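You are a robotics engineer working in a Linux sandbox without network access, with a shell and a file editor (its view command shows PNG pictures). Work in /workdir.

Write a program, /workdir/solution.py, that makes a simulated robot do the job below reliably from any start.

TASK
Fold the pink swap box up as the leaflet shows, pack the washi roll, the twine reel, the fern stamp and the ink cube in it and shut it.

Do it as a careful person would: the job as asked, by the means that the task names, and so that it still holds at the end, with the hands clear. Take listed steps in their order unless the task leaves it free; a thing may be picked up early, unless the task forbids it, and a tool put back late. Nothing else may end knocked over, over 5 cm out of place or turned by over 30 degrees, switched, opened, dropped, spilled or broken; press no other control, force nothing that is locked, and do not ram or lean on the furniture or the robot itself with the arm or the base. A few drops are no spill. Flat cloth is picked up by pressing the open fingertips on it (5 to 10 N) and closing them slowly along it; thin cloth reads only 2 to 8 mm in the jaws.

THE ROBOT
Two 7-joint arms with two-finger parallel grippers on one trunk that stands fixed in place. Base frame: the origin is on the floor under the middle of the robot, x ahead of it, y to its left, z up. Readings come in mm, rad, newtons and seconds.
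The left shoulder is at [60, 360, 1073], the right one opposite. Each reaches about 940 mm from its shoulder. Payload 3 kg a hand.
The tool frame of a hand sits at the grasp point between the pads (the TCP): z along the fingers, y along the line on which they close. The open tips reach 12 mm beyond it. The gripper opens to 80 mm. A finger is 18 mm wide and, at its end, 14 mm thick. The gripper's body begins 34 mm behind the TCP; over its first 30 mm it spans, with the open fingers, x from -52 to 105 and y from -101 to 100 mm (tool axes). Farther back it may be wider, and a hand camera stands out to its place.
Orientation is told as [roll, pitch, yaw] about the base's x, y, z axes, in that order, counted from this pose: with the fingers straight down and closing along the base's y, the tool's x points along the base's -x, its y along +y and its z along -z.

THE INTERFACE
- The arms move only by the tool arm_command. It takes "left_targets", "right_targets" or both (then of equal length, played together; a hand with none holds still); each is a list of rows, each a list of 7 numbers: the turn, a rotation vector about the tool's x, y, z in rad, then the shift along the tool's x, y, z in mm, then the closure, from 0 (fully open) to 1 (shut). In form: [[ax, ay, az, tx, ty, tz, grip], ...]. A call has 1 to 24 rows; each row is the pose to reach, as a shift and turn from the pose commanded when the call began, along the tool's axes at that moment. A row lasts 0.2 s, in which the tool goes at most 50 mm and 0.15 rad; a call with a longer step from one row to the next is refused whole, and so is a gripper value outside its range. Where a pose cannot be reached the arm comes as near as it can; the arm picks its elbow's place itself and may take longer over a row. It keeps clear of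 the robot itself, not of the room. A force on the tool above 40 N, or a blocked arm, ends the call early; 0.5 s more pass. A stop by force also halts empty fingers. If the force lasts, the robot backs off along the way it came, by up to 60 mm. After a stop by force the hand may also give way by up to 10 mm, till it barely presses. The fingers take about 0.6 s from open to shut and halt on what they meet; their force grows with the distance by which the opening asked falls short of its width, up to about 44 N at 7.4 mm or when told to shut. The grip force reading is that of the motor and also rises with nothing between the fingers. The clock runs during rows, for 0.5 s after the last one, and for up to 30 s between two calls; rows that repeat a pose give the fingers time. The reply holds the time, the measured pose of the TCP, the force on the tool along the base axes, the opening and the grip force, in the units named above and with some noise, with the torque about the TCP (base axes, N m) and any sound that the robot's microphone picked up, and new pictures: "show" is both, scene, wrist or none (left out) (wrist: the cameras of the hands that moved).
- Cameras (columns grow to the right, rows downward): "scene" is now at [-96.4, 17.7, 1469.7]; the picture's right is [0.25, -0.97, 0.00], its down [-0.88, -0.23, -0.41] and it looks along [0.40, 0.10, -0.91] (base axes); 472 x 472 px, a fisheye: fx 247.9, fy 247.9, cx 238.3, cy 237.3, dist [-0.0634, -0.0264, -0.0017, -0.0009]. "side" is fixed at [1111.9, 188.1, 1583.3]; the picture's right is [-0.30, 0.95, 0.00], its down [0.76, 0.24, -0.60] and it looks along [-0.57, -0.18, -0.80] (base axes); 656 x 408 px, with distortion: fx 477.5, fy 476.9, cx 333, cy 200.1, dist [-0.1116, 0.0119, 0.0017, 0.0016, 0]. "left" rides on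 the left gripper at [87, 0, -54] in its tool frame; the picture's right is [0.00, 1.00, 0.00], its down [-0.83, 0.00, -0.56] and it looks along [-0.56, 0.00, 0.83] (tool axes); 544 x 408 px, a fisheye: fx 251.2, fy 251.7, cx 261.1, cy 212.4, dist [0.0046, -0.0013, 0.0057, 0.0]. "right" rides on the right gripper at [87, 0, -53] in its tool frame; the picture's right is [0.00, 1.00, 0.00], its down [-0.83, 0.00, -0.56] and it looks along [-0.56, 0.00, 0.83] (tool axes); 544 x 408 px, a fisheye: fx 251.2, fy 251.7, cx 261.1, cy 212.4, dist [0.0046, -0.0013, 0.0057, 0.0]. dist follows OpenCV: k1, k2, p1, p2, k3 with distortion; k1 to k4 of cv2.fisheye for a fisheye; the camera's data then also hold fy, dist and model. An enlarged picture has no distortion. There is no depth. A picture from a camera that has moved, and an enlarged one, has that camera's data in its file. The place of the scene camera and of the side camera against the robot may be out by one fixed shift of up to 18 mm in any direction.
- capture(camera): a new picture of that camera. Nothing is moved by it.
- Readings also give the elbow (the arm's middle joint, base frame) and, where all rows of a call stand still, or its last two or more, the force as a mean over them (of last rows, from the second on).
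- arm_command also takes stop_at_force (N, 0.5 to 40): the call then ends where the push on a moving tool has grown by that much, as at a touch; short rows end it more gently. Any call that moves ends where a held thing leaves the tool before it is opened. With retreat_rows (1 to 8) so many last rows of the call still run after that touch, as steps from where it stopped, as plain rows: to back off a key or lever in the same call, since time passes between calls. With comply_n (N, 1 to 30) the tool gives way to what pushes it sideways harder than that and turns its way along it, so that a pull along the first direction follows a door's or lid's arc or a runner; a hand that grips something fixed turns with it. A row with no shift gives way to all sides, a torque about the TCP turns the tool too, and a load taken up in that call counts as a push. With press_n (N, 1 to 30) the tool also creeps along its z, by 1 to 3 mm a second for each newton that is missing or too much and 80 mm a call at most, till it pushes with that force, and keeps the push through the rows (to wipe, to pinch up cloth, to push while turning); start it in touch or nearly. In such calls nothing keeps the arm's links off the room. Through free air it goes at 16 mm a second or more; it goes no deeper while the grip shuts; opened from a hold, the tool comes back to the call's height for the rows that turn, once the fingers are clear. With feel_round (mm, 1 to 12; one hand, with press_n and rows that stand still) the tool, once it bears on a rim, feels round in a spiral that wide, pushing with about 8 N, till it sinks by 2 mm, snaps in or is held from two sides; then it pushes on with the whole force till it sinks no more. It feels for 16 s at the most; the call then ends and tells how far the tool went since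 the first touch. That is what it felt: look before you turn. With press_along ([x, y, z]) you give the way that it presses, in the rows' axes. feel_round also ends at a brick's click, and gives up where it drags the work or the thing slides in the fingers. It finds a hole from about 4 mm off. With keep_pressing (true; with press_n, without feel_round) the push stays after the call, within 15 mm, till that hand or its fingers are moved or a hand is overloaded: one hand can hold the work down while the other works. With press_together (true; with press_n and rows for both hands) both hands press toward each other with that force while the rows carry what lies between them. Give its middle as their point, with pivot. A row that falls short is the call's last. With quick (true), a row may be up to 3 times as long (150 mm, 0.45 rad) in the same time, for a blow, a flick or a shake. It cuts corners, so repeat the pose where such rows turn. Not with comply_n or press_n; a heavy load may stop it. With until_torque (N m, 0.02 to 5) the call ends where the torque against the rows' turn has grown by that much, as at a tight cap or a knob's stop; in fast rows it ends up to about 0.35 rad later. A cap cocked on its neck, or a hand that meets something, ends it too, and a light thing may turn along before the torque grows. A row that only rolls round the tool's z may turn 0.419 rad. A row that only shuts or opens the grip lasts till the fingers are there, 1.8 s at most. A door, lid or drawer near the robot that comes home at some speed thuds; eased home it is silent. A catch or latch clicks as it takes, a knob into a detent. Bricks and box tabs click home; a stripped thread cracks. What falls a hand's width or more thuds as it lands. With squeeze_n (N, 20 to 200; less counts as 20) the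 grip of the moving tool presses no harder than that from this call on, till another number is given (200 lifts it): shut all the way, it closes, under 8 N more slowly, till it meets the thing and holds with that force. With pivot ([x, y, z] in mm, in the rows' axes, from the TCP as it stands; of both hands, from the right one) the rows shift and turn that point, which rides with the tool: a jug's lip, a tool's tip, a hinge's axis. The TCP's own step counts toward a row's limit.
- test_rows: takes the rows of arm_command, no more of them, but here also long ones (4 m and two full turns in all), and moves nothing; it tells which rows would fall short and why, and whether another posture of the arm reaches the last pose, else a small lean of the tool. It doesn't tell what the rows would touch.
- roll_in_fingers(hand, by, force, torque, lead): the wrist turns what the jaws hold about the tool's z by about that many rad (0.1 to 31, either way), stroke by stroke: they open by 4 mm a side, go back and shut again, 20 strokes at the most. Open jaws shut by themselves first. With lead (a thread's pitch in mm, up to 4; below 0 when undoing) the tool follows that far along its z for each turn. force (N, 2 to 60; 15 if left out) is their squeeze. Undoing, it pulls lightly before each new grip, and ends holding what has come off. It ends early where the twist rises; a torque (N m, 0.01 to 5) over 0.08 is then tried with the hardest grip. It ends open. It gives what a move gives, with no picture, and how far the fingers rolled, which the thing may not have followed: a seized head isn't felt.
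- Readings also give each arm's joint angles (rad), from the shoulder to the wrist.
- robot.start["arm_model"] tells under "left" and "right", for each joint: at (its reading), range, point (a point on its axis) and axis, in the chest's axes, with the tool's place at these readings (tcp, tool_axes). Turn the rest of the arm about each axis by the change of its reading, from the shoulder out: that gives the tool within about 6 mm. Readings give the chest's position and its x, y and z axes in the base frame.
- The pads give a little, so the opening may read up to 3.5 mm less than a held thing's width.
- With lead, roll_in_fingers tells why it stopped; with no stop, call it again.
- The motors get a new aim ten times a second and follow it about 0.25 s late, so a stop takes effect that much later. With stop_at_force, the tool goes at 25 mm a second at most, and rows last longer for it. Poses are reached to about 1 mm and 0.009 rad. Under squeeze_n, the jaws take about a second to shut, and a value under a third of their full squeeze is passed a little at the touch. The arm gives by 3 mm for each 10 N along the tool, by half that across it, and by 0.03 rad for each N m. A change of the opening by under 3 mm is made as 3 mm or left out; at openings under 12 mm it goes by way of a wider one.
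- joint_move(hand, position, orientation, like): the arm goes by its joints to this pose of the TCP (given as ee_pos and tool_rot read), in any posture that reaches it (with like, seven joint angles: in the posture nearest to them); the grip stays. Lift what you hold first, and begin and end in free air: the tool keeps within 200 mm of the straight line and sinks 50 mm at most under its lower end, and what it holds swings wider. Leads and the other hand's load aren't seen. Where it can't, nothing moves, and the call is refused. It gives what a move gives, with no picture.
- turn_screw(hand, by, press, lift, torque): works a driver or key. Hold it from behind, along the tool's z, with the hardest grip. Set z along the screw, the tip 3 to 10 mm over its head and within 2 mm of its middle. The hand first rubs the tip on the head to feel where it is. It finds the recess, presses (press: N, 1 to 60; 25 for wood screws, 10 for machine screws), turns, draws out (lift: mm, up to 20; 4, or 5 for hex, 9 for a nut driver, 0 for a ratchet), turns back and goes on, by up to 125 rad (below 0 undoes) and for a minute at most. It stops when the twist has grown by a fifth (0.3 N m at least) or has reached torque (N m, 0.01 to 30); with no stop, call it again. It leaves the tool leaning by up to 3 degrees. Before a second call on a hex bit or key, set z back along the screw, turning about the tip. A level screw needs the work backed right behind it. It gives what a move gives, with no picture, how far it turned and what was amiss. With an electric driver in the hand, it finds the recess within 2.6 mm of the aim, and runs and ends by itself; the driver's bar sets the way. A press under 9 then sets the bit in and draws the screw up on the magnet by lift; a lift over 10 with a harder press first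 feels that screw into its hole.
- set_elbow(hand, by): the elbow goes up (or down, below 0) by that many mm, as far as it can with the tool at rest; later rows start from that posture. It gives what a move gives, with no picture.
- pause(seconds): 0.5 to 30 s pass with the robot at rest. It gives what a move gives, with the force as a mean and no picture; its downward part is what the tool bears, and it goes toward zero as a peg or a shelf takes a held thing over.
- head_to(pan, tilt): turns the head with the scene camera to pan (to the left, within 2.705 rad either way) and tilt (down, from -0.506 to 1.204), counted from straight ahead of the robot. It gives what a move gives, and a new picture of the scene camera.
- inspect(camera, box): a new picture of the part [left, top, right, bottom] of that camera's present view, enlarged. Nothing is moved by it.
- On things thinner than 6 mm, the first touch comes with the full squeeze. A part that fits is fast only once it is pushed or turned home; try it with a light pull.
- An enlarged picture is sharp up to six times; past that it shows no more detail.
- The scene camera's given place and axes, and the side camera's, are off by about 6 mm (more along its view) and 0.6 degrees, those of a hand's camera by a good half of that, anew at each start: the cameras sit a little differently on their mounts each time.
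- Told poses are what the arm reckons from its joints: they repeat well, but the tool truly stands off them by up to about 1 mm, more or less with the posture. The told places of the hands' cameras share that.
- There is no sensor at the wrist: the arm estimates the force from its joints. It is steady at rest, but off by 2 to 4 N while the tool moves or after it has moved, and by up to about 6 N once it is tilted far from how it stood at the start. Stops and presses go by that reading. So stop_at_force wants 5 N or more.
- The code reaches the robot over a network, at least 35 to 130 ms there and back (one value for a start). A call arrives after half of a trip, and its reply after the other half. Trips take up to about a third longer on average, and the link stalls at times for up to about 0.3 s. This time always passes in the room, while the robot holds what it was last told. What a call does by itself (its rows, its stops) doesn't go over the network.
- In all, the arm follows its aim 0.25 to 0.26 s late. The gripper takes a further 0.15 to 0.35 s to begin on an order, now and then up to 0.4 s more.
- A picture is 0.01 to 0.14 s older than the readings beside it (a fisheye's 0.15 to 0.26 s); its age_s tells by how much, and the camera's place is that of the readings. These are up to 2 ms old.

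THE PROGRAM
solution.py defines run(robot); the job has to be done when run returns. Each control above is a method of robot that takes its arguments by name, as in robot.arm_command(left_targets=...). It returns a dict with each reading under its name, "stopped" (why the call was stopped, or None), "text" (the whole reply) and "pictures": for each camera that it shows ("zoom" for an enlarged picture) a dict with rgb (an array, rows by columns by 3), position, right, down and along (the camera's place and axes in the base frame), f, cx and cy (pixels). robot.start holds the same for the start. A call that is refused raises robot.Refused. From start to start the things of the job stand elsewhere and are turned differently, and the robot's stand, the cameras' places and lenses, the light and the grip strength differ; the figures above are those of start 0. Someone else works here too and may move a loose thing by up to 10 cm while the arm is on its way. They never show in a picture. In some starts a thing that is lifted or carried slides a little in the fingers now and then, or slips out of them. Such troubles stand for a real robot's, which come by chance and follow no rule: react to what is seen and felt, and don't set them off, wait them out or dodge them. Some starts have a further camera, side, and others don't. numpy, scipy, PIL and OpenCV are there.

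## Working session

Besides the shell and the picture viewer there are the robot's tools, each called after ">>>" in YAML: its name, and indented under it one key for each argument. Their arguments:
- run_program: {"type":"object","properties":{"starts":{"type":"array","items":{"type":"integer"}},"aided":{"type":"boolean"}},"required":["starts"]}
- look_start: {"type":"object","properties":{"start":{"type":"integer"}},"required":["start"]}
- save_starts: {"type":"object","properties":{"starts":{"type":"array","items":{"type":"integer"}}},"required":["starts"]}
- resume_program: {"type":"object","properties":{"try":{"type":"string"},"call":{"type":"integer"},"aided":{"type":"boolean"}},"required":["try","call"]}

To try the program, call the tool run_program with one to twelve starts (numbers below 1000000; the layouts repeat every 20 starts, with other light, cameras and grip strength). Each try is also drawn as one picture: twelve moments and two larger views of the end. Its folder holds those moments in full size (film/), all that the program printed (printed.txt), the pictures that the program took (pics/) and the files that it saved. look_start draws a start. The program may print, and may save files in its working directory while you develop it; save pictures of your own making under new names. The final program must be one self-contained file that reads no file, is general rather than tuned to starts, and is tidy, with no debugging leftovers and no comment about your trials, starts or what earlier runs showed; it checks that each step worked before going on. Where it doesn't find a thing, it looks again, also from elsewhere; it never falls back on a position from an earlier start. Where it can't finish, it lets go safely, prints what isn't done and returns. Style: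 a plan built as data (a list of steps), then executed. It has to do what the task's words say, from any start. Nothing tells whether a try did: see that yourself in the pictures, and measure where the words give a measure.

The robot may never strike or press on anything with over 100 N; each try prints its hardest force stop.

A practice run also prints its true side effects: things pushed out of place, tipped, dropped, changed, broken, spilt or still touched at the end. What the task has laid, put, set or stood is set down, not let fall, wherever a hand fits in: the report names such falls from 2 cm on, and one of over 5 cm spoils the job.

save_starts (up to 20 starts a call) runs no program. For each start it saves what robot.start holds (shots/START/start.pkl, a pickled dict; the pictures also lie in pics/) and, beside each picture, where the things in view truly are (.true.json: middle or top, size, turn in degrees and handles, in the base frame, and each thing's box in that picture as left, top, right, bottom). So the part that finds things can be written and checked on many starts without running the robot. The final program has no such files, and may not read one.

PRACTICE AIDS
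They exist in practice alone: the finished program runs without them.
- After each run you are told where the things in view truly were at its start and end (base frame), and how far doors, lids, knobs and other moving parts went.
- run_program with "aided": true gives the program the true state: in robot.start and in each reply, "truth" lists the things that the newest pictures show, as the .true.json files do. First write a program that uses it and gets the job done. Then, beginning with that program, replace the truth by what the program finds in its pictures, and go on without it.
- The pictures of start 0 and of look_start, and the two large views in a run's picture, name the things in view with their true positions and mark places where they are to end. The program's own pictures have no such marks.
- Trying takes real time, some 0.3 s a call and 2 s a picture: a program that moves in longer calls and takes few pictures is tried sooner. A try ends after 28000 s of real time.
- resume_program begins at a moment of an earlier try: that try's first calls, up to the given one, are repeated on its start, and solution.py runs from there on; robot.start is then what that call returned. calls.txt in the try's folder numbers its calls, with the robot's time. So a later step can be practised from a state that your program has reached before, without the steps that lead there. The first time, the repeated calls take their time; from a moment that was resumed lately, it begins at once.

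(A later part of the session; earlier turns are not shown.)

View /workdir/my/sheet.png

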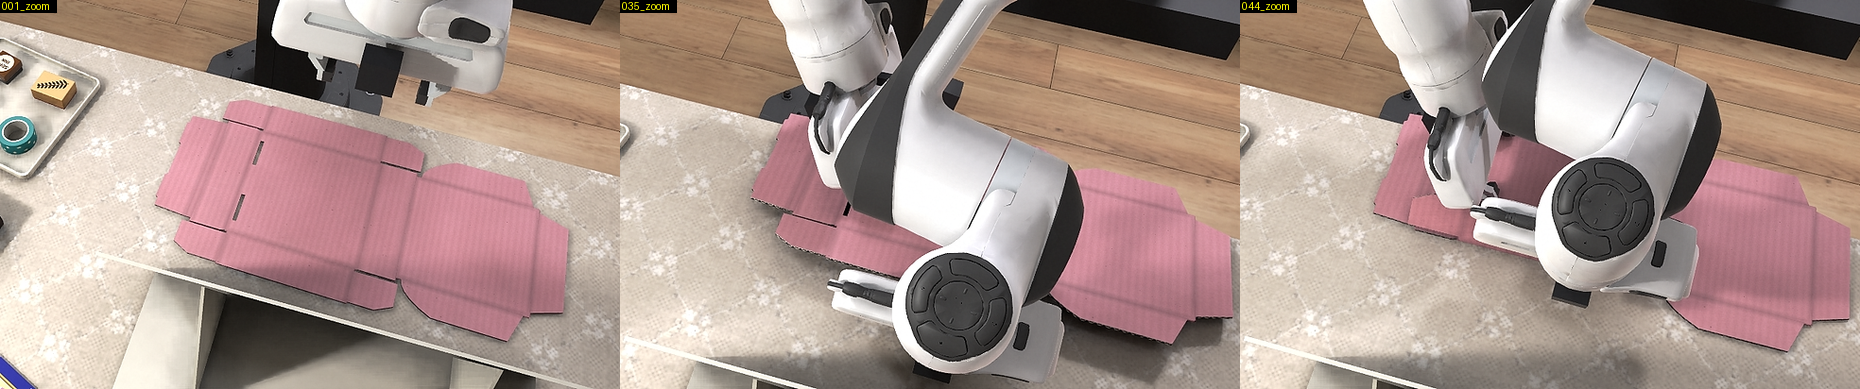

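```bash
cd /workdir; ls; cat lib1.py; cat steps1.py; cat sheet.py viz.py
```

```text
lib0.py
lib1.py
my
pics
runs
sheet.py
shots
solution.py
start0
steps1.py
viz.py
import numpy as np, cv2, time, json
from scipy.spatial.transform import Rotation as Rot
from PIL import Image
np.set_printoptions(precision=1,suppress=True,linewidth=200)
R0=np.diag([-1.,1.,-1.]); D=np.pi/180
def rpy(r,p,y): return Rot.from_euler('xyz',[r,p,y]).as_matrix()@R0
def rot(ax,deg): return Rot.from_euler(ax,deg,degrees=True).as_matrix()
def V(*a): return np.array(a,float)
def down(yaw=0,lean=0,toward=0):
    """fingers down, turned by yaw; the wrist leans by lean toward the heading"""
    a=V(-np.sin(toward*D),np.cos(toward*D),0)
    return Rot.from_rotvec(a*lean*D).as_matrix()@rot('z',yaw)@R0
def project(pic,P):
    P=np.atleast_2d(np.array(P,float))-np.array(pic['position'])
    x,y,z=P@np.array(pic['right']),P@np.array(pic['down']),P@np.array(pic['along'])
    f=pic['f']; fy=pic.get('fy',f); m=pic.get('model')
    if m=='fisheye':
        r=np.hypot(x,y)+1e-9; th=np.arctan2(r,z); k=pic['dist']
        d=th*(1+k[0]*th**2+k[1]*th**4+k[2]*th**6+k[3]*th**8)
        u,v=x/r*d,y/r*d
    else:
        u,v=x/z,y/z
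        if m is not None:
            k1,k2,p1,p2,k3=pic['dist']; r2=u*u+v*v; g=1+k1*r2+k2*r2**2+k3*r2**3
            u,v=u*g+2*p1*u*v+p2*(r2+2*u*u),v*g+p1*(r2+2*v*v)+2*p2*u*v
    return np.stack([f*u+pic['cx'],fy*v+pic['cy']],1)
class Bot:
    def __init__(s,robot):
        s.r=robot; s.last=robot.start; s.cmd={}; s.grip={}; s.pics=dict(robot.start.get('pictures') or {}); s.T={}; s.n=0
        s.o=V(0,0,0); s.B=np.eye(3)
        for h in('left','right'):
            s.sync(h); w=s.last[h+'_width']; s.grip[h]=1-w/80 if 1<w<79 else float(w<=1)
        s.note(s.last)
    def note(s,r):
        t=r.get('truth')
        if t:
            s.fresh={}
            for x in (t['things'] if isinstance(t,dict) else t): s.fresh[x['name'].replace('pink swap box','box').replace('box ','')]=x
            s.T.update(s.fresh)
        s.pics.update(r.get('pictures') or {})
    def frame(s):
        t=s.T['box']; s.o=V(*t['centre'][:2],760); yaw=t['yaw']
        s.B=rot('z',yaw)
    def sync(s,h): s.cmd[h]=(np.array(s.last[h+'_ee_pos'],float),rpy(*s.last[h+'_tool_rot']))
    def W(s,p,R,pt=(0,0,12)):
        Rw=s.B@R; return s.o+s.B@V(*p)-Rw@V(*pt),Rw
    def tip(s,h,pt=(0,0,12)):
        return s.B.T@(V(*s.last[h+'_ee_pos'])+rpy(*s.last[h+'_tool_rot'])@V(*pt)-s.o)
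    def F(s,h): return s.B.T@V(*s.last[h+'_contact_force'])
    def run(s,paths,step=40,astep=0.13,hold=0,**kw):
        """paths: hand -> list of (p,R[,g]) in world; all of equal length"""
        rows={h:[] for h in paths}; cur={h:(*s.cmd[h],s.grip[h]) for h in paths}
        for k in range(len(next(iter(paths.values())))):
            n=1;seg={}
            for h in paths:
                w=paths[h][k]; p0,Ra,g0=cur[h]; g=w[2] if len(w)>2 and w[2] is not None else g0
                rv=Rot.from_matrix(Ra.T@w[1]).as_rotvec(); seg[h]=(p0,Ra,g0,w[0]-p0,rv,g); cur[h]=(w[0],w[1],g)
                n=max(n,int(np.ceil(max(np.linalg.norm(w[0]-p0)/step,np.linalg.norm(rv)/astep)-1e-6)))
            for h,(p0,Ra,g0,dp,rv,g) in seg.items():
                rows[h]+=[(p0+dp*i/n,Ra@Rot.from_rotvec(rv*i/n).as_matrix(),g0+(g-g0)*i/n) for i in range(1,n+1)]
        for h in rows: rows[h]+=[rows[h][-1]]*hold
        N=len(next(iter(rows.values())))
        for i in range(0,N,24):
            a={}
            for h in rows:
                pc,Rc=s.cmd[h]
                a[h+'_targets']=[[float(x) for x in (*Rot.from_matrix(Rc.T@Q).as_rotvec(),*(Rc.T@(q-pc)),min(1,max(0,g)))] for q,Q,g in rows[h][i:i+24]]
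            s.last=s.r.arm_command(**a,**kw); s.note(s.last)
            for h in rows: s.cmd[h]=rows[h][i:i+24][-1][:2]; s.grip[h]=rows[h][i:i+24][-1][2]
            ex=[l for l in s.last['text'].split('\n') if not l.startswith(('t:','left_','right_','chest','head','left joints','right joints'))]
            ex=[l for l in ex if not l.startswith('stopped')]
            if ex: print('   >>',ex)
            if s.last['stopped'] or 'press_n' in kw or 'comply_n' in kw:
                for h in rows: s.sync(h)
                if s.last['stopped']: print('   STOP',s.last['stopped'][:90]); break
        for h in rows:
            e=np.linalg.norm(V(*s.last[h+'_ee_pos'])-s.cmd[h][0])
            if e>4: print('   OFF',h,round(e,1))
        return s.last
    def go(s,h,p,R,g=None,pt=(0,0,12),**kw): return s.run({h:[(*s.W(p,R,pt),g)]},**kw)
    def path(s,h,L,pt=(0,0,12),**kw): return s.run({h:[(*s.W(w[0],w[1],pt),w[2] if len(w)>2 else None) for w in L]},**kw)
    def zoom(s,cam,p=(0,0,20),half=130,name=None):
        if cam in('left','right'):
            s.note(s.r.capture(camera=cam))
        pic=s.pics[cam]; P=s.o+s.B@V(*p)
        u,v=project(pic,P)[0]; half=half*pic['f']/np.linalg.norm(P-pic['position'])
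        h,w=pic['rgb'].shape[:2]; half=min(half,h/2-1)
        u=min(max(u,half),w-half); v=min(max(v,half),h-half)
        r=s.r.inspect(camera=cam,box=[int(u-half),int(v-half),int(u+half),int(v+half)]); s.note(r)
        return r['pictures']['zoom']
    def angles(s):
        return ' '.join(f"{k.replace('right ','R').replace('left ','L').replace(' ','')}={v['now']:.1f}" for k,v in sorted(s.fresh.items()) if 'now' in v and abs(v['now'])>0.4)+(f" | box {s.fresh['box']['centre']} {s.fresh['box']['yaw']} tilt {s.fresh['box']['tilt']}" if 'box' in s.fresh else '')
    def say(s,tag,*hs):
        print(f"{s.last['t']:.1f}",tag,*[f"{h[0]} tip{s.tip(h)} F{s.F(h)} w{s.last[h+'_width']}" for h in hs or('left','right')],s.angles())
    def along(s,h,d): return [float(x) for x in s.cmd[h][1].T@s.B@V(*d)]
    def hold(s,h,n=20):
        s.run({h:[s.cmd[h]]},hold=8,press_n=n,keep_pressing=True,press_along=s.along(h,(0,0,-1)))
    def frame(s,look=None):
        if look: s.note(s.r.capture(camera=look))
        M={'back wall':(0,79),'front wall':(0,-79),'left side':(-74,0.5),'right side':(74,0.5)}
        F=s.fresh if 'box' in s.fresh else s.T
        A=[(0,0)];Bp=[F['box']['centre'][:2]]
        for k,v in M.items():
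            if k in F: A.append(v);Bp.append(F[k]['pivot'][:2])
        A=V(*A);Bp=V(*Bp); a=A-A.mean(0); c=Bp-Bp.mean(0)
        y0=F['box']['yaw']*D
        yaw=np.arctan2((a[:,0]*c[:,1]-a[:,1]*c[:,0]).sum(),(a*c).sum()) if len(A)>1 else y0
        yaw=np.clip(yaw,y0-.5*D,y0+.5*D)
        s.yaw=yaw/D; s.B=rot('z',s.yaw); s.o=V(*(Bp.mean(0)-s.B[:2,:2]@A.mean(0)),760)
    def press(s,h,p,R,n=20,g=None,pt=(0,0,12),keep=True):
        p=V(*p); s.go(h,p+V(0,0,6),R,g=g,pt=pt)
        s.go(h,p-V(0,0,5),R,pt=pt,step=2,stop_at_force=6)
        s.run({h:[s.cmd[h]]},hold=6,press_n=n,keep_pressing=keep,press_along=s.along(h,(0,0,-1)))
    def up(s,h,z,**k):
        p,R=s.cmd[h]; s.run({h:[(p+V(0,0,z),R)]},**k)
    def drag(s,h,goal,yaw,at=(0,20)):
        s.go(h,(*at,80),down(0),g=0)
        s.press(h,(*at,3),down(0),8,keep=False)
        p,R=s.cmd[h]; Q=rot('z',yaw-s.yaw); q=V(*goal,760)+Q@(p-s.o)
        s.run({h:[(q,Q@R)]},step=12,astep=0.04,hold=2,press_n=8)
        s.up(h,20,step=10)
EDGE=500
def place(b):
    b.frame(); b.zoom('side',half=230)
    for i in range(3):
        if np.hypot(*(b.o[:2]-(EDGE+50,170)))<2.5 and abs(b.yaw)<1: break
        b.drag('left',(EDGE+50,170),0); b.frame(); print('box',b.o,b.yaw)
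    b.go('left',(0,150,200),down(0),g=1)
def right_side(b):
    H=down(-90,25,-90)
    b.go('right',(-30,-120,150),H,g=0.05)
    b.press('right',(-30,-55,6.5),H,10,keep=False); b.say('rocker')
    Wk=down(0,25,0); pt=(9,0,10)
    b.go('left',(140,45,120),Wk,pt=pt); b.go('left',(128,45,10),Wk,pt=pt)
    p,R=b.cmd['right']; e=V(EDGE,0,760)
    def rock(a): Q=rot('y',-a); return (e+Q@(p-e),Q@R)
    b.run({'right':[rock(10)]},astep=0.04,hold=2); b.say('tilt'); b.zoom('side',half=200)
    b.go('left',(104,45,8),Wk,pt=pt,step=10); b.say('under')
    b.run({'right':[rock(0)]},astep=0.03,hold=2); b.say('flat')
    b.hold('right',25); b.say('hold')
    def at(a,r=30,off=1.4): 
        a=a*D; return (74+r*np.cos(a)+off*np.sin(a),45,1.4+r*np.sin(a)-off*np.cos(a))
    for A in ((20,30,40,50,60),(70,80,90),(100,110,120,128)):
        b.path('left',[(at(t),Wk) for t in A],pt=pt,hold=2); b.say(f'fold {A[-1]}')
    b.zoom('side',half=200)
    b.r.pause(seconds=10)
    b.path('left',[(at(t),Wk) for t in (110,90,70,50)]+[((125,45,40),Wk),((125,45,130),Wk)],pt=pt); b.say('off')
import sys,glob,re
from PIL import Image,ImageDraw
# usage: sheet.py run cols width pattern [first last]
run=sys.argv[1]
if not run.startswith('runs/'): run=sorted(glob.glob(f'runs/{run}*'))[-1] if run!='last' else sorted(glob.glob('runs/*'),key=lambda s:int(s.split('/')[1].split('_')[0]))[-1]
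cols=int(sys.argv[2]); w=int(sys.argv[3]); pat=sys.argv[4]
fs=[f for f in sorted(glob.glob(run+'/pics/*.png')+glob.glob(run+'/*.png')+glob.glob(run+'/*.jpg')+glob.glob(run+'/files/*.*g')) if re.search(pat,f.split('/')[-1])]
if len(sys.argv)>5: fs=fs[int(sys.argv[5]):int(sys.argv[6]) if len(sys.argv)>6 else None]
ims=[Image.open(f).convert('RGB') for f in fs]
h=max(int(w*i.height/i.width) for i in ims)
M=Image.new('RGB',(w*min(cols,len(ims)),h*((len(ims)+cols-1)//cols)))
for i,(f,im) in enumerate(zip(fs,ims)):
    im=im.resize((w,int(w*im.height/im.width)),Image.LANCZOS); d=ImageDraw.Draw(im); t=f.split('/')[-1][:-4]; d.rectangle([0,0,7*len(t),12],fill=(0,0,0)); d.text((2,0),t,fill=(255,255,0))
    M.paste(im,((i%cols)*w,(i//cols)*h))
M.save('my/sheet.png'); print(run,len(ims),M.size)
from lib1 import *
def load(path):
    d=json.load(open(path+'.json')); d['rgb']=np.array(Image.open(path+'.png').convert('RGB')); return d
def plane(pic,o,ax,ay,xr,yr,s):
    Y,X=np.meshgrid(np.arange(yr[0],yr[1],1/s),np.arange(xr[0],xr[1],1/s),indexing='ij')
    P=(V(*o)+X[...,None]*V(*ax)+Y[...,None]*V(*ay)).reshape(-1,3)
    uv=project(pic,P).reshape(*X.shape,2).astype(np.float32)
    return cv2.remap(pic['rgb'],uv[...,0],uv[...,1],cv2.INTER_CUBIC)
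def grid(im,xr,yr,s,d):
    im=im.copy(); ov=im.copy()
    for x in range(int(np.ceil(xr[0]/d))*d,int(xr[1]),d):
        u=int((x-xr[0])*s); cv2.line(ov,(u,0),(u,im.shape[0]),(0,0,255),1); cv2.putText(im,str(x),(u-10,12),0,0.35,(0,0,255),1)
    for y in range(int(np.ceil(yr[0]/d))*d,int(yr[1]),d):
        v=int((y-yr[0])*s); cv2.line(ov,(0,v),(im.shape[1],v),(0,0,255),1); cv2.putText(im,str(y),(2,v-2),0,0.35,(0,0,255),1)
    return cv2.addWeighted(im,0.75,ov,0.25,0)
```

View /workdir/start0/pics/000_scene.png

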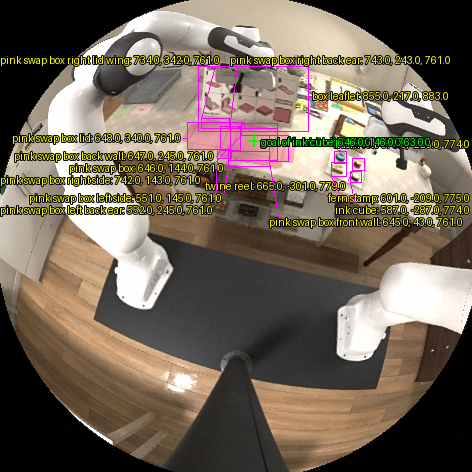

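View /workdir/my/blank.png

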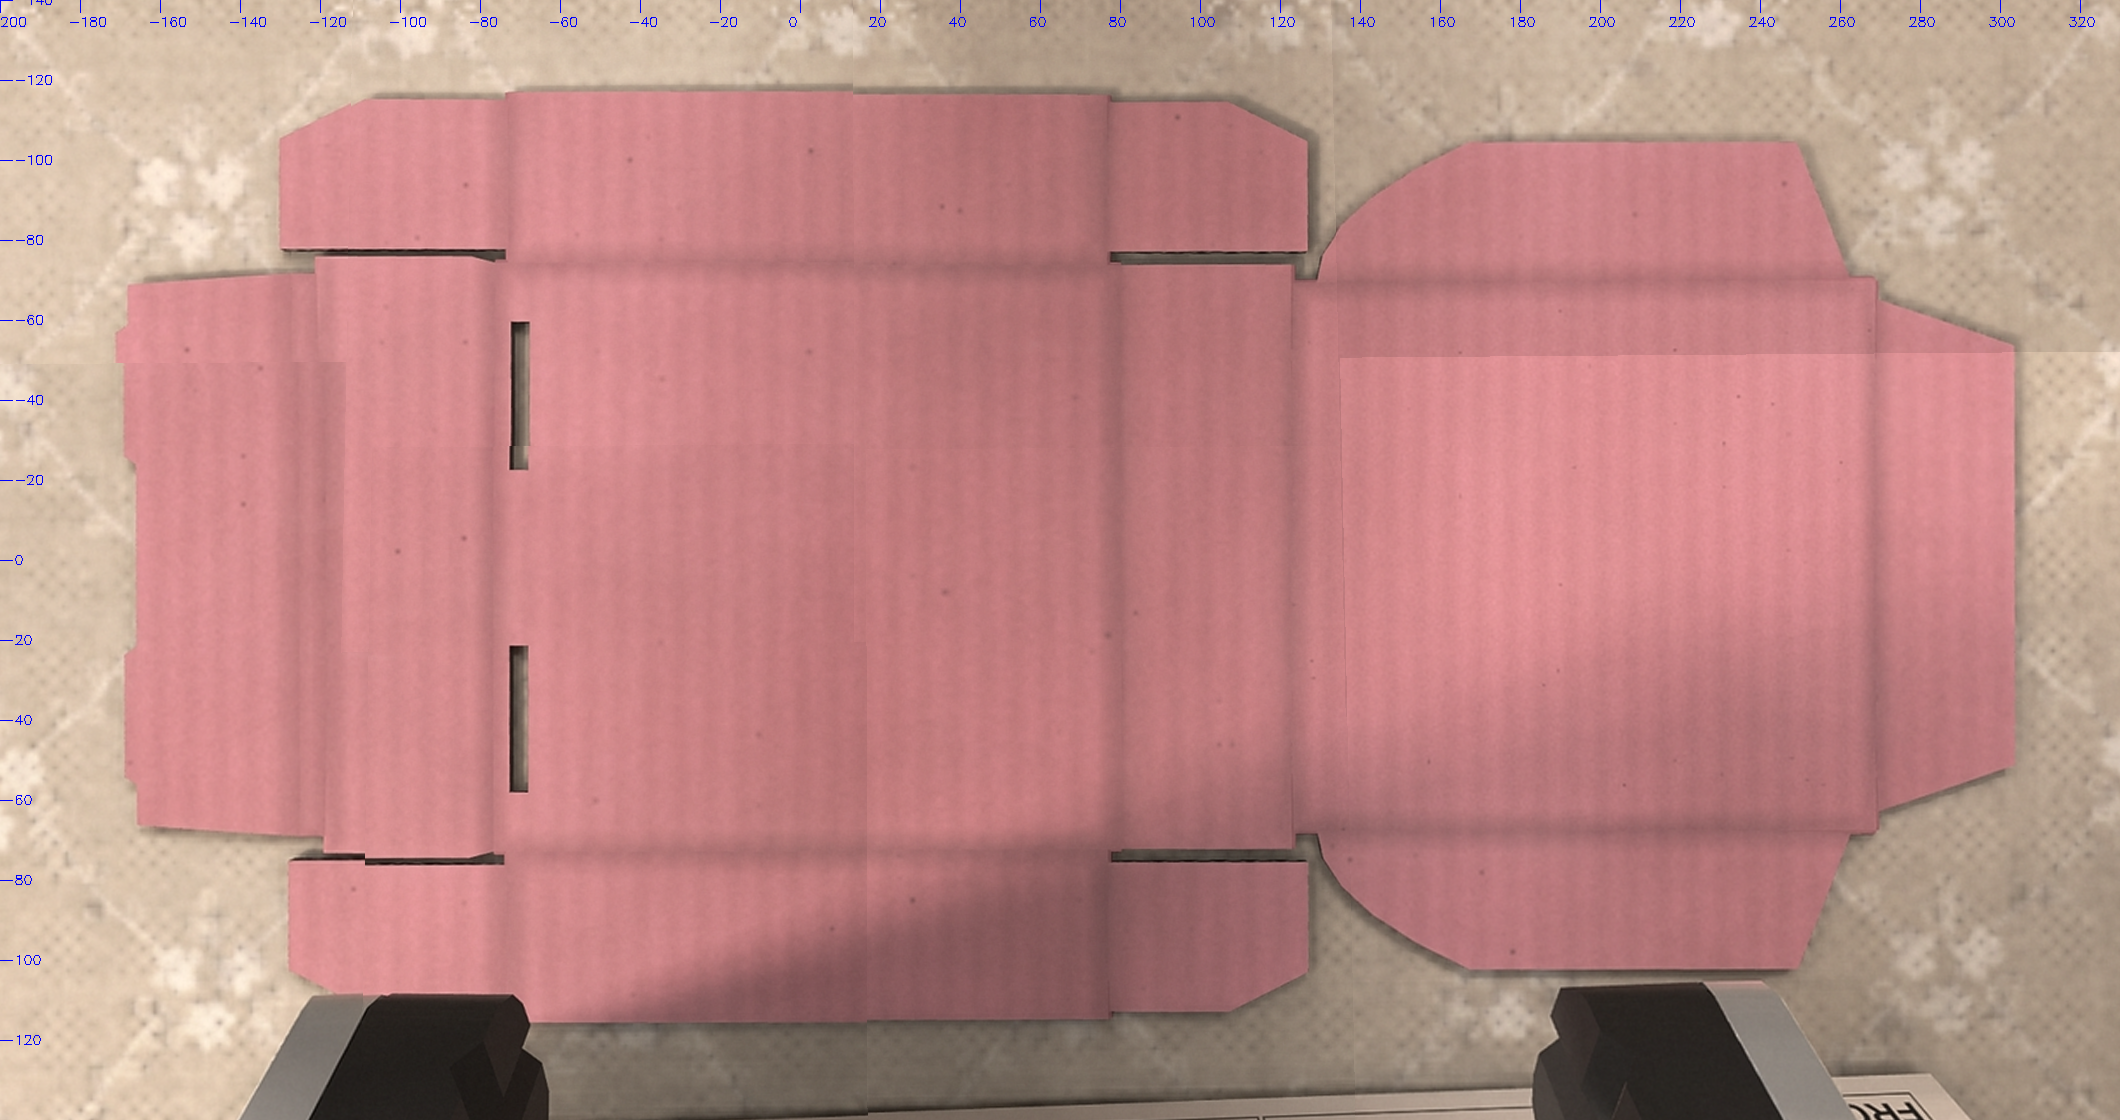

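```bash
cd /workdir; ls my runs runs/014_start0 runs/014_start0/pics; cat runs/014_start0/calls.txt | cut -c1-150; cat runs/014_start0/printed.txt | cut -c1-250; tail -20 solution.py
```

```text
my:
all_left.png
all_right.png
all_scene.png
blank.png
blank_raw.png
hand.png
leaf.png
sheet.png
table.png

runs:
002_start0
003_start0
004_start0
005_start0
006_start0
007_start0
008_start0
009_start0
010_start0
011_start0
012_start0
013_start0
014_start0

runs/014_start0:
calls.txt
film
film.png
pics
printed.txt
solution.py

runs/014_start0/pics:
000_left.json
000_left.png
000_right.json
000_right.png
000_scene.json
000_scene.png
000_side.json
000_side.png
001_zoom.json
001_zoom.png
035_zoom.json
035_zoom.png
044_zoom.json
044_zoom.png
1 0.1 s inspect
2 1.6 s arm_command
3 2.6 s arm_command
4 4.5 s arm_command
5 6.5 s arm_command
6 9.2 s arm_command
7 10.2 s arm_command
8 11.9 s arm_command
9 13.6 s arm_command
10 14.9 s arm_command
11 16.9 s arm_command
12 18.4 s arm_command
13 19.4 s arm_command
14 20.3 s arm_command
15 21.3 s arm_command
16 22.5 s arm_command
17 24.4 s arm_command
18 25.6 s arm_command
19 26.5 s arm_command
20 28.3 s arm_command
21 31.5 s arm_command
22 32.8 s arm_command
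23 34.6 s arm_command
24 36.5 s arm_command
25 38.5 s arm_command
26 39.6 s arm_command
27 41.6 s arm_command
28 41.7 s inspect
29 42.8 s arm_command
30 45.0 s arm_command
31 47.4 s arm_command
32 49.3 s arm_command
33 50.9 s arm_command
34 52.6 s arm_command
35 52.7 s inspect
36 63.3 s pause
37 65.5 s arm_command
   STOP stopped in row 6 (left hand): the force on the tool changed by as much as was asked; the c
   OFF left 6.0
box [574.  161.8 760. ] -0.7481229044660018
   OFF left 6.0
   OFF left 5.3
   STOP stopped in row 3 (left hand): the force on the tool changed by as much as was asked; the c
   OFF left 5.3
box [557.  167.4 760. ] -0.5653147633533648
   OFF left 5.8
   OFF left 5.0
   STOP stopped in row 3 (left hand): the force on the tool changed by as much as was asked; the c
   OFF left 5.0
box [552.8 168.8 760. ] -0.5554831973775178
   OFF left 4.0
   STOP stopped in row 6 (right hand): the force on the tool changed by as much as was asked; the 
36.5 rocker l tip[ -1.7 150.4 196.3] F[ 0.7  0.6 -2.3] w0.0 r tip[-29.3 -55.1   6.5] F[-2.8 -4.3 11.2] w77.0  | box [553.0, 169.0, 761.0] -1.0 tilt 0
   OFF left 5.1
41.6 tilt l tip[133.7  47.3   4.1] F[-5.6  1.9  9.1] w0.0 r tip[-30.4 -54.8  10.5] F[ 0.2 -3.1  8.7] w77.0  | box [552.0, 169.0, 770.0] 0.0 tilt 10
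   OFF left 4.7
42.8 under l tip[115.4  46.9   4.1] F[7.3 0.3 6.1] w0.0 r tip[-30.4 -54.8  10.4] F[ 0.2 -2.5  8.3] w77.0  | box [552.0, 169.0, 770.0] 0.0 tilt 10
45.0 flat l tip[115.2  46.9   4.1] F[8.6 0.8 7.5] w0.0 r tip[-29.5 -54.5   8.4] F[-6.1 -2.1 14.6] w76.7 backwall=-1.2 frontwall=6.2 Rfrontear=3.4 Rside=11.3 | box [551.0, 170.0, 771.0] 0.0 tilt 6
47.4 hold l tip[115.2  46.9   4.1] F[9.1 0.8 6.9] w0.0 r tip[-29.  -54.4   7.9] F[-7.4 -3.4 24.6] w76.7 backwall=-1.2 frontwall=4.7 Rfrontear=1.7 Rside=14.8 | box [552.0, 170.0, 769.0] 0.0 tilt 5
   OFF left 5.2
49.3 fold 60 l tip[98.  48.7 17.4] F[ 5.1  1.6 -1.3] w0.0 r tip[-29.1 -53.9   6.2] F[-7.1 -3.8 25.6] w76.7 frontwall=1.1 Rfrontear=1.3 Rside=56.1 | box [552.0, 171.0, 762.0] 1.0 tilt 0
   OFF left 4.6
50.9 fold 90 l tip[83.1 47.3 21.8] F[ 6.7  0.7 -2.5] w0.0 r tip[-29.3 -53.6   6.2] F[-6.6 -3.2 25.2] w77.0 frontwall=1.1 Rfrontear=1.3 Rside=83.3 | box [551.0, 171.0, 762.0] 1.0 tilt 0
52.6 fold 128 l tip[64.9 46.9 17.4] F[ 6.4  1.5 -0.4] w0.0 r tip[-29.3 -53.6   6.2] F[-6.6 -3.1 25.1] w77.0 Rside=129.3 | box [551.0, 171.0, 761.0] 1.0 tilt 0
   OFF left 4.5
65.5 off l tip[131.1  46.9 120.5] F[ 0.1  0.4 -2.3] w0.0 r tip[-29.  -53.6   6.2] F[-5.8 -2.4 23.9] w77.0 Rside=77.4 | box [552.0, 171.0, 761.0] 0.0 tilt 0
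    H=down(-90,25,-90)
    b.go('right',(-30,-120,150),H,g=0.05)
    b.press('right',(-30,-55,6.5),H,10,keep=False); b.say('rocker')
    Wk=down(0,25,0); pt=(9,0,10)
    b.go('left',(140,45,120),Wk,pt=pt); b.go('left',(128,45,10),Wk,pt=pt)
    p,R=b.cmd['right']; e=V(EDGE,0,760)
    def rock(a): Q=rot('y',-a); return (e+Q@(p-e),Q@R)
    b.run({'right':[rock(10)]},astep=0.04,hold=2); b.say('tilt'); b.zoom('side',half=200)
    b.go('left',(104,45,8),Wk,pt=pt,step=10); b.say('under')
    b.run({'right':[rock(0)]},astep=0.03,hold=2); b.say('flat')
    b.hold('right',25); b.say('hold')
    def at(a,r=30,off=1.4): 
        a=a*D; return (74+r*np.cos(a)+off*np.sin(a),45,1.4+r*np.sin(a)-off*np.cos(a))
    for A in ((20,30,40,50,60),(70,80,90),(100,110,120,128)):
        b.path('left',[(at(t),Wk) for t in A],pt=pt,hold=2); b.say(f'fold {A[-1]}')
    b.zoom('side',half=200)
    b.r.pause(seconds=10)
    b.path('left',[(at(t),Wk) for t in (110,90,70,50)]+[((125,45,40),Wk),((125,45,130),Wk)],pt=pt); b.say('off')
def run(robot):
    b=Bot(robot); place(b); right_side(b)
```

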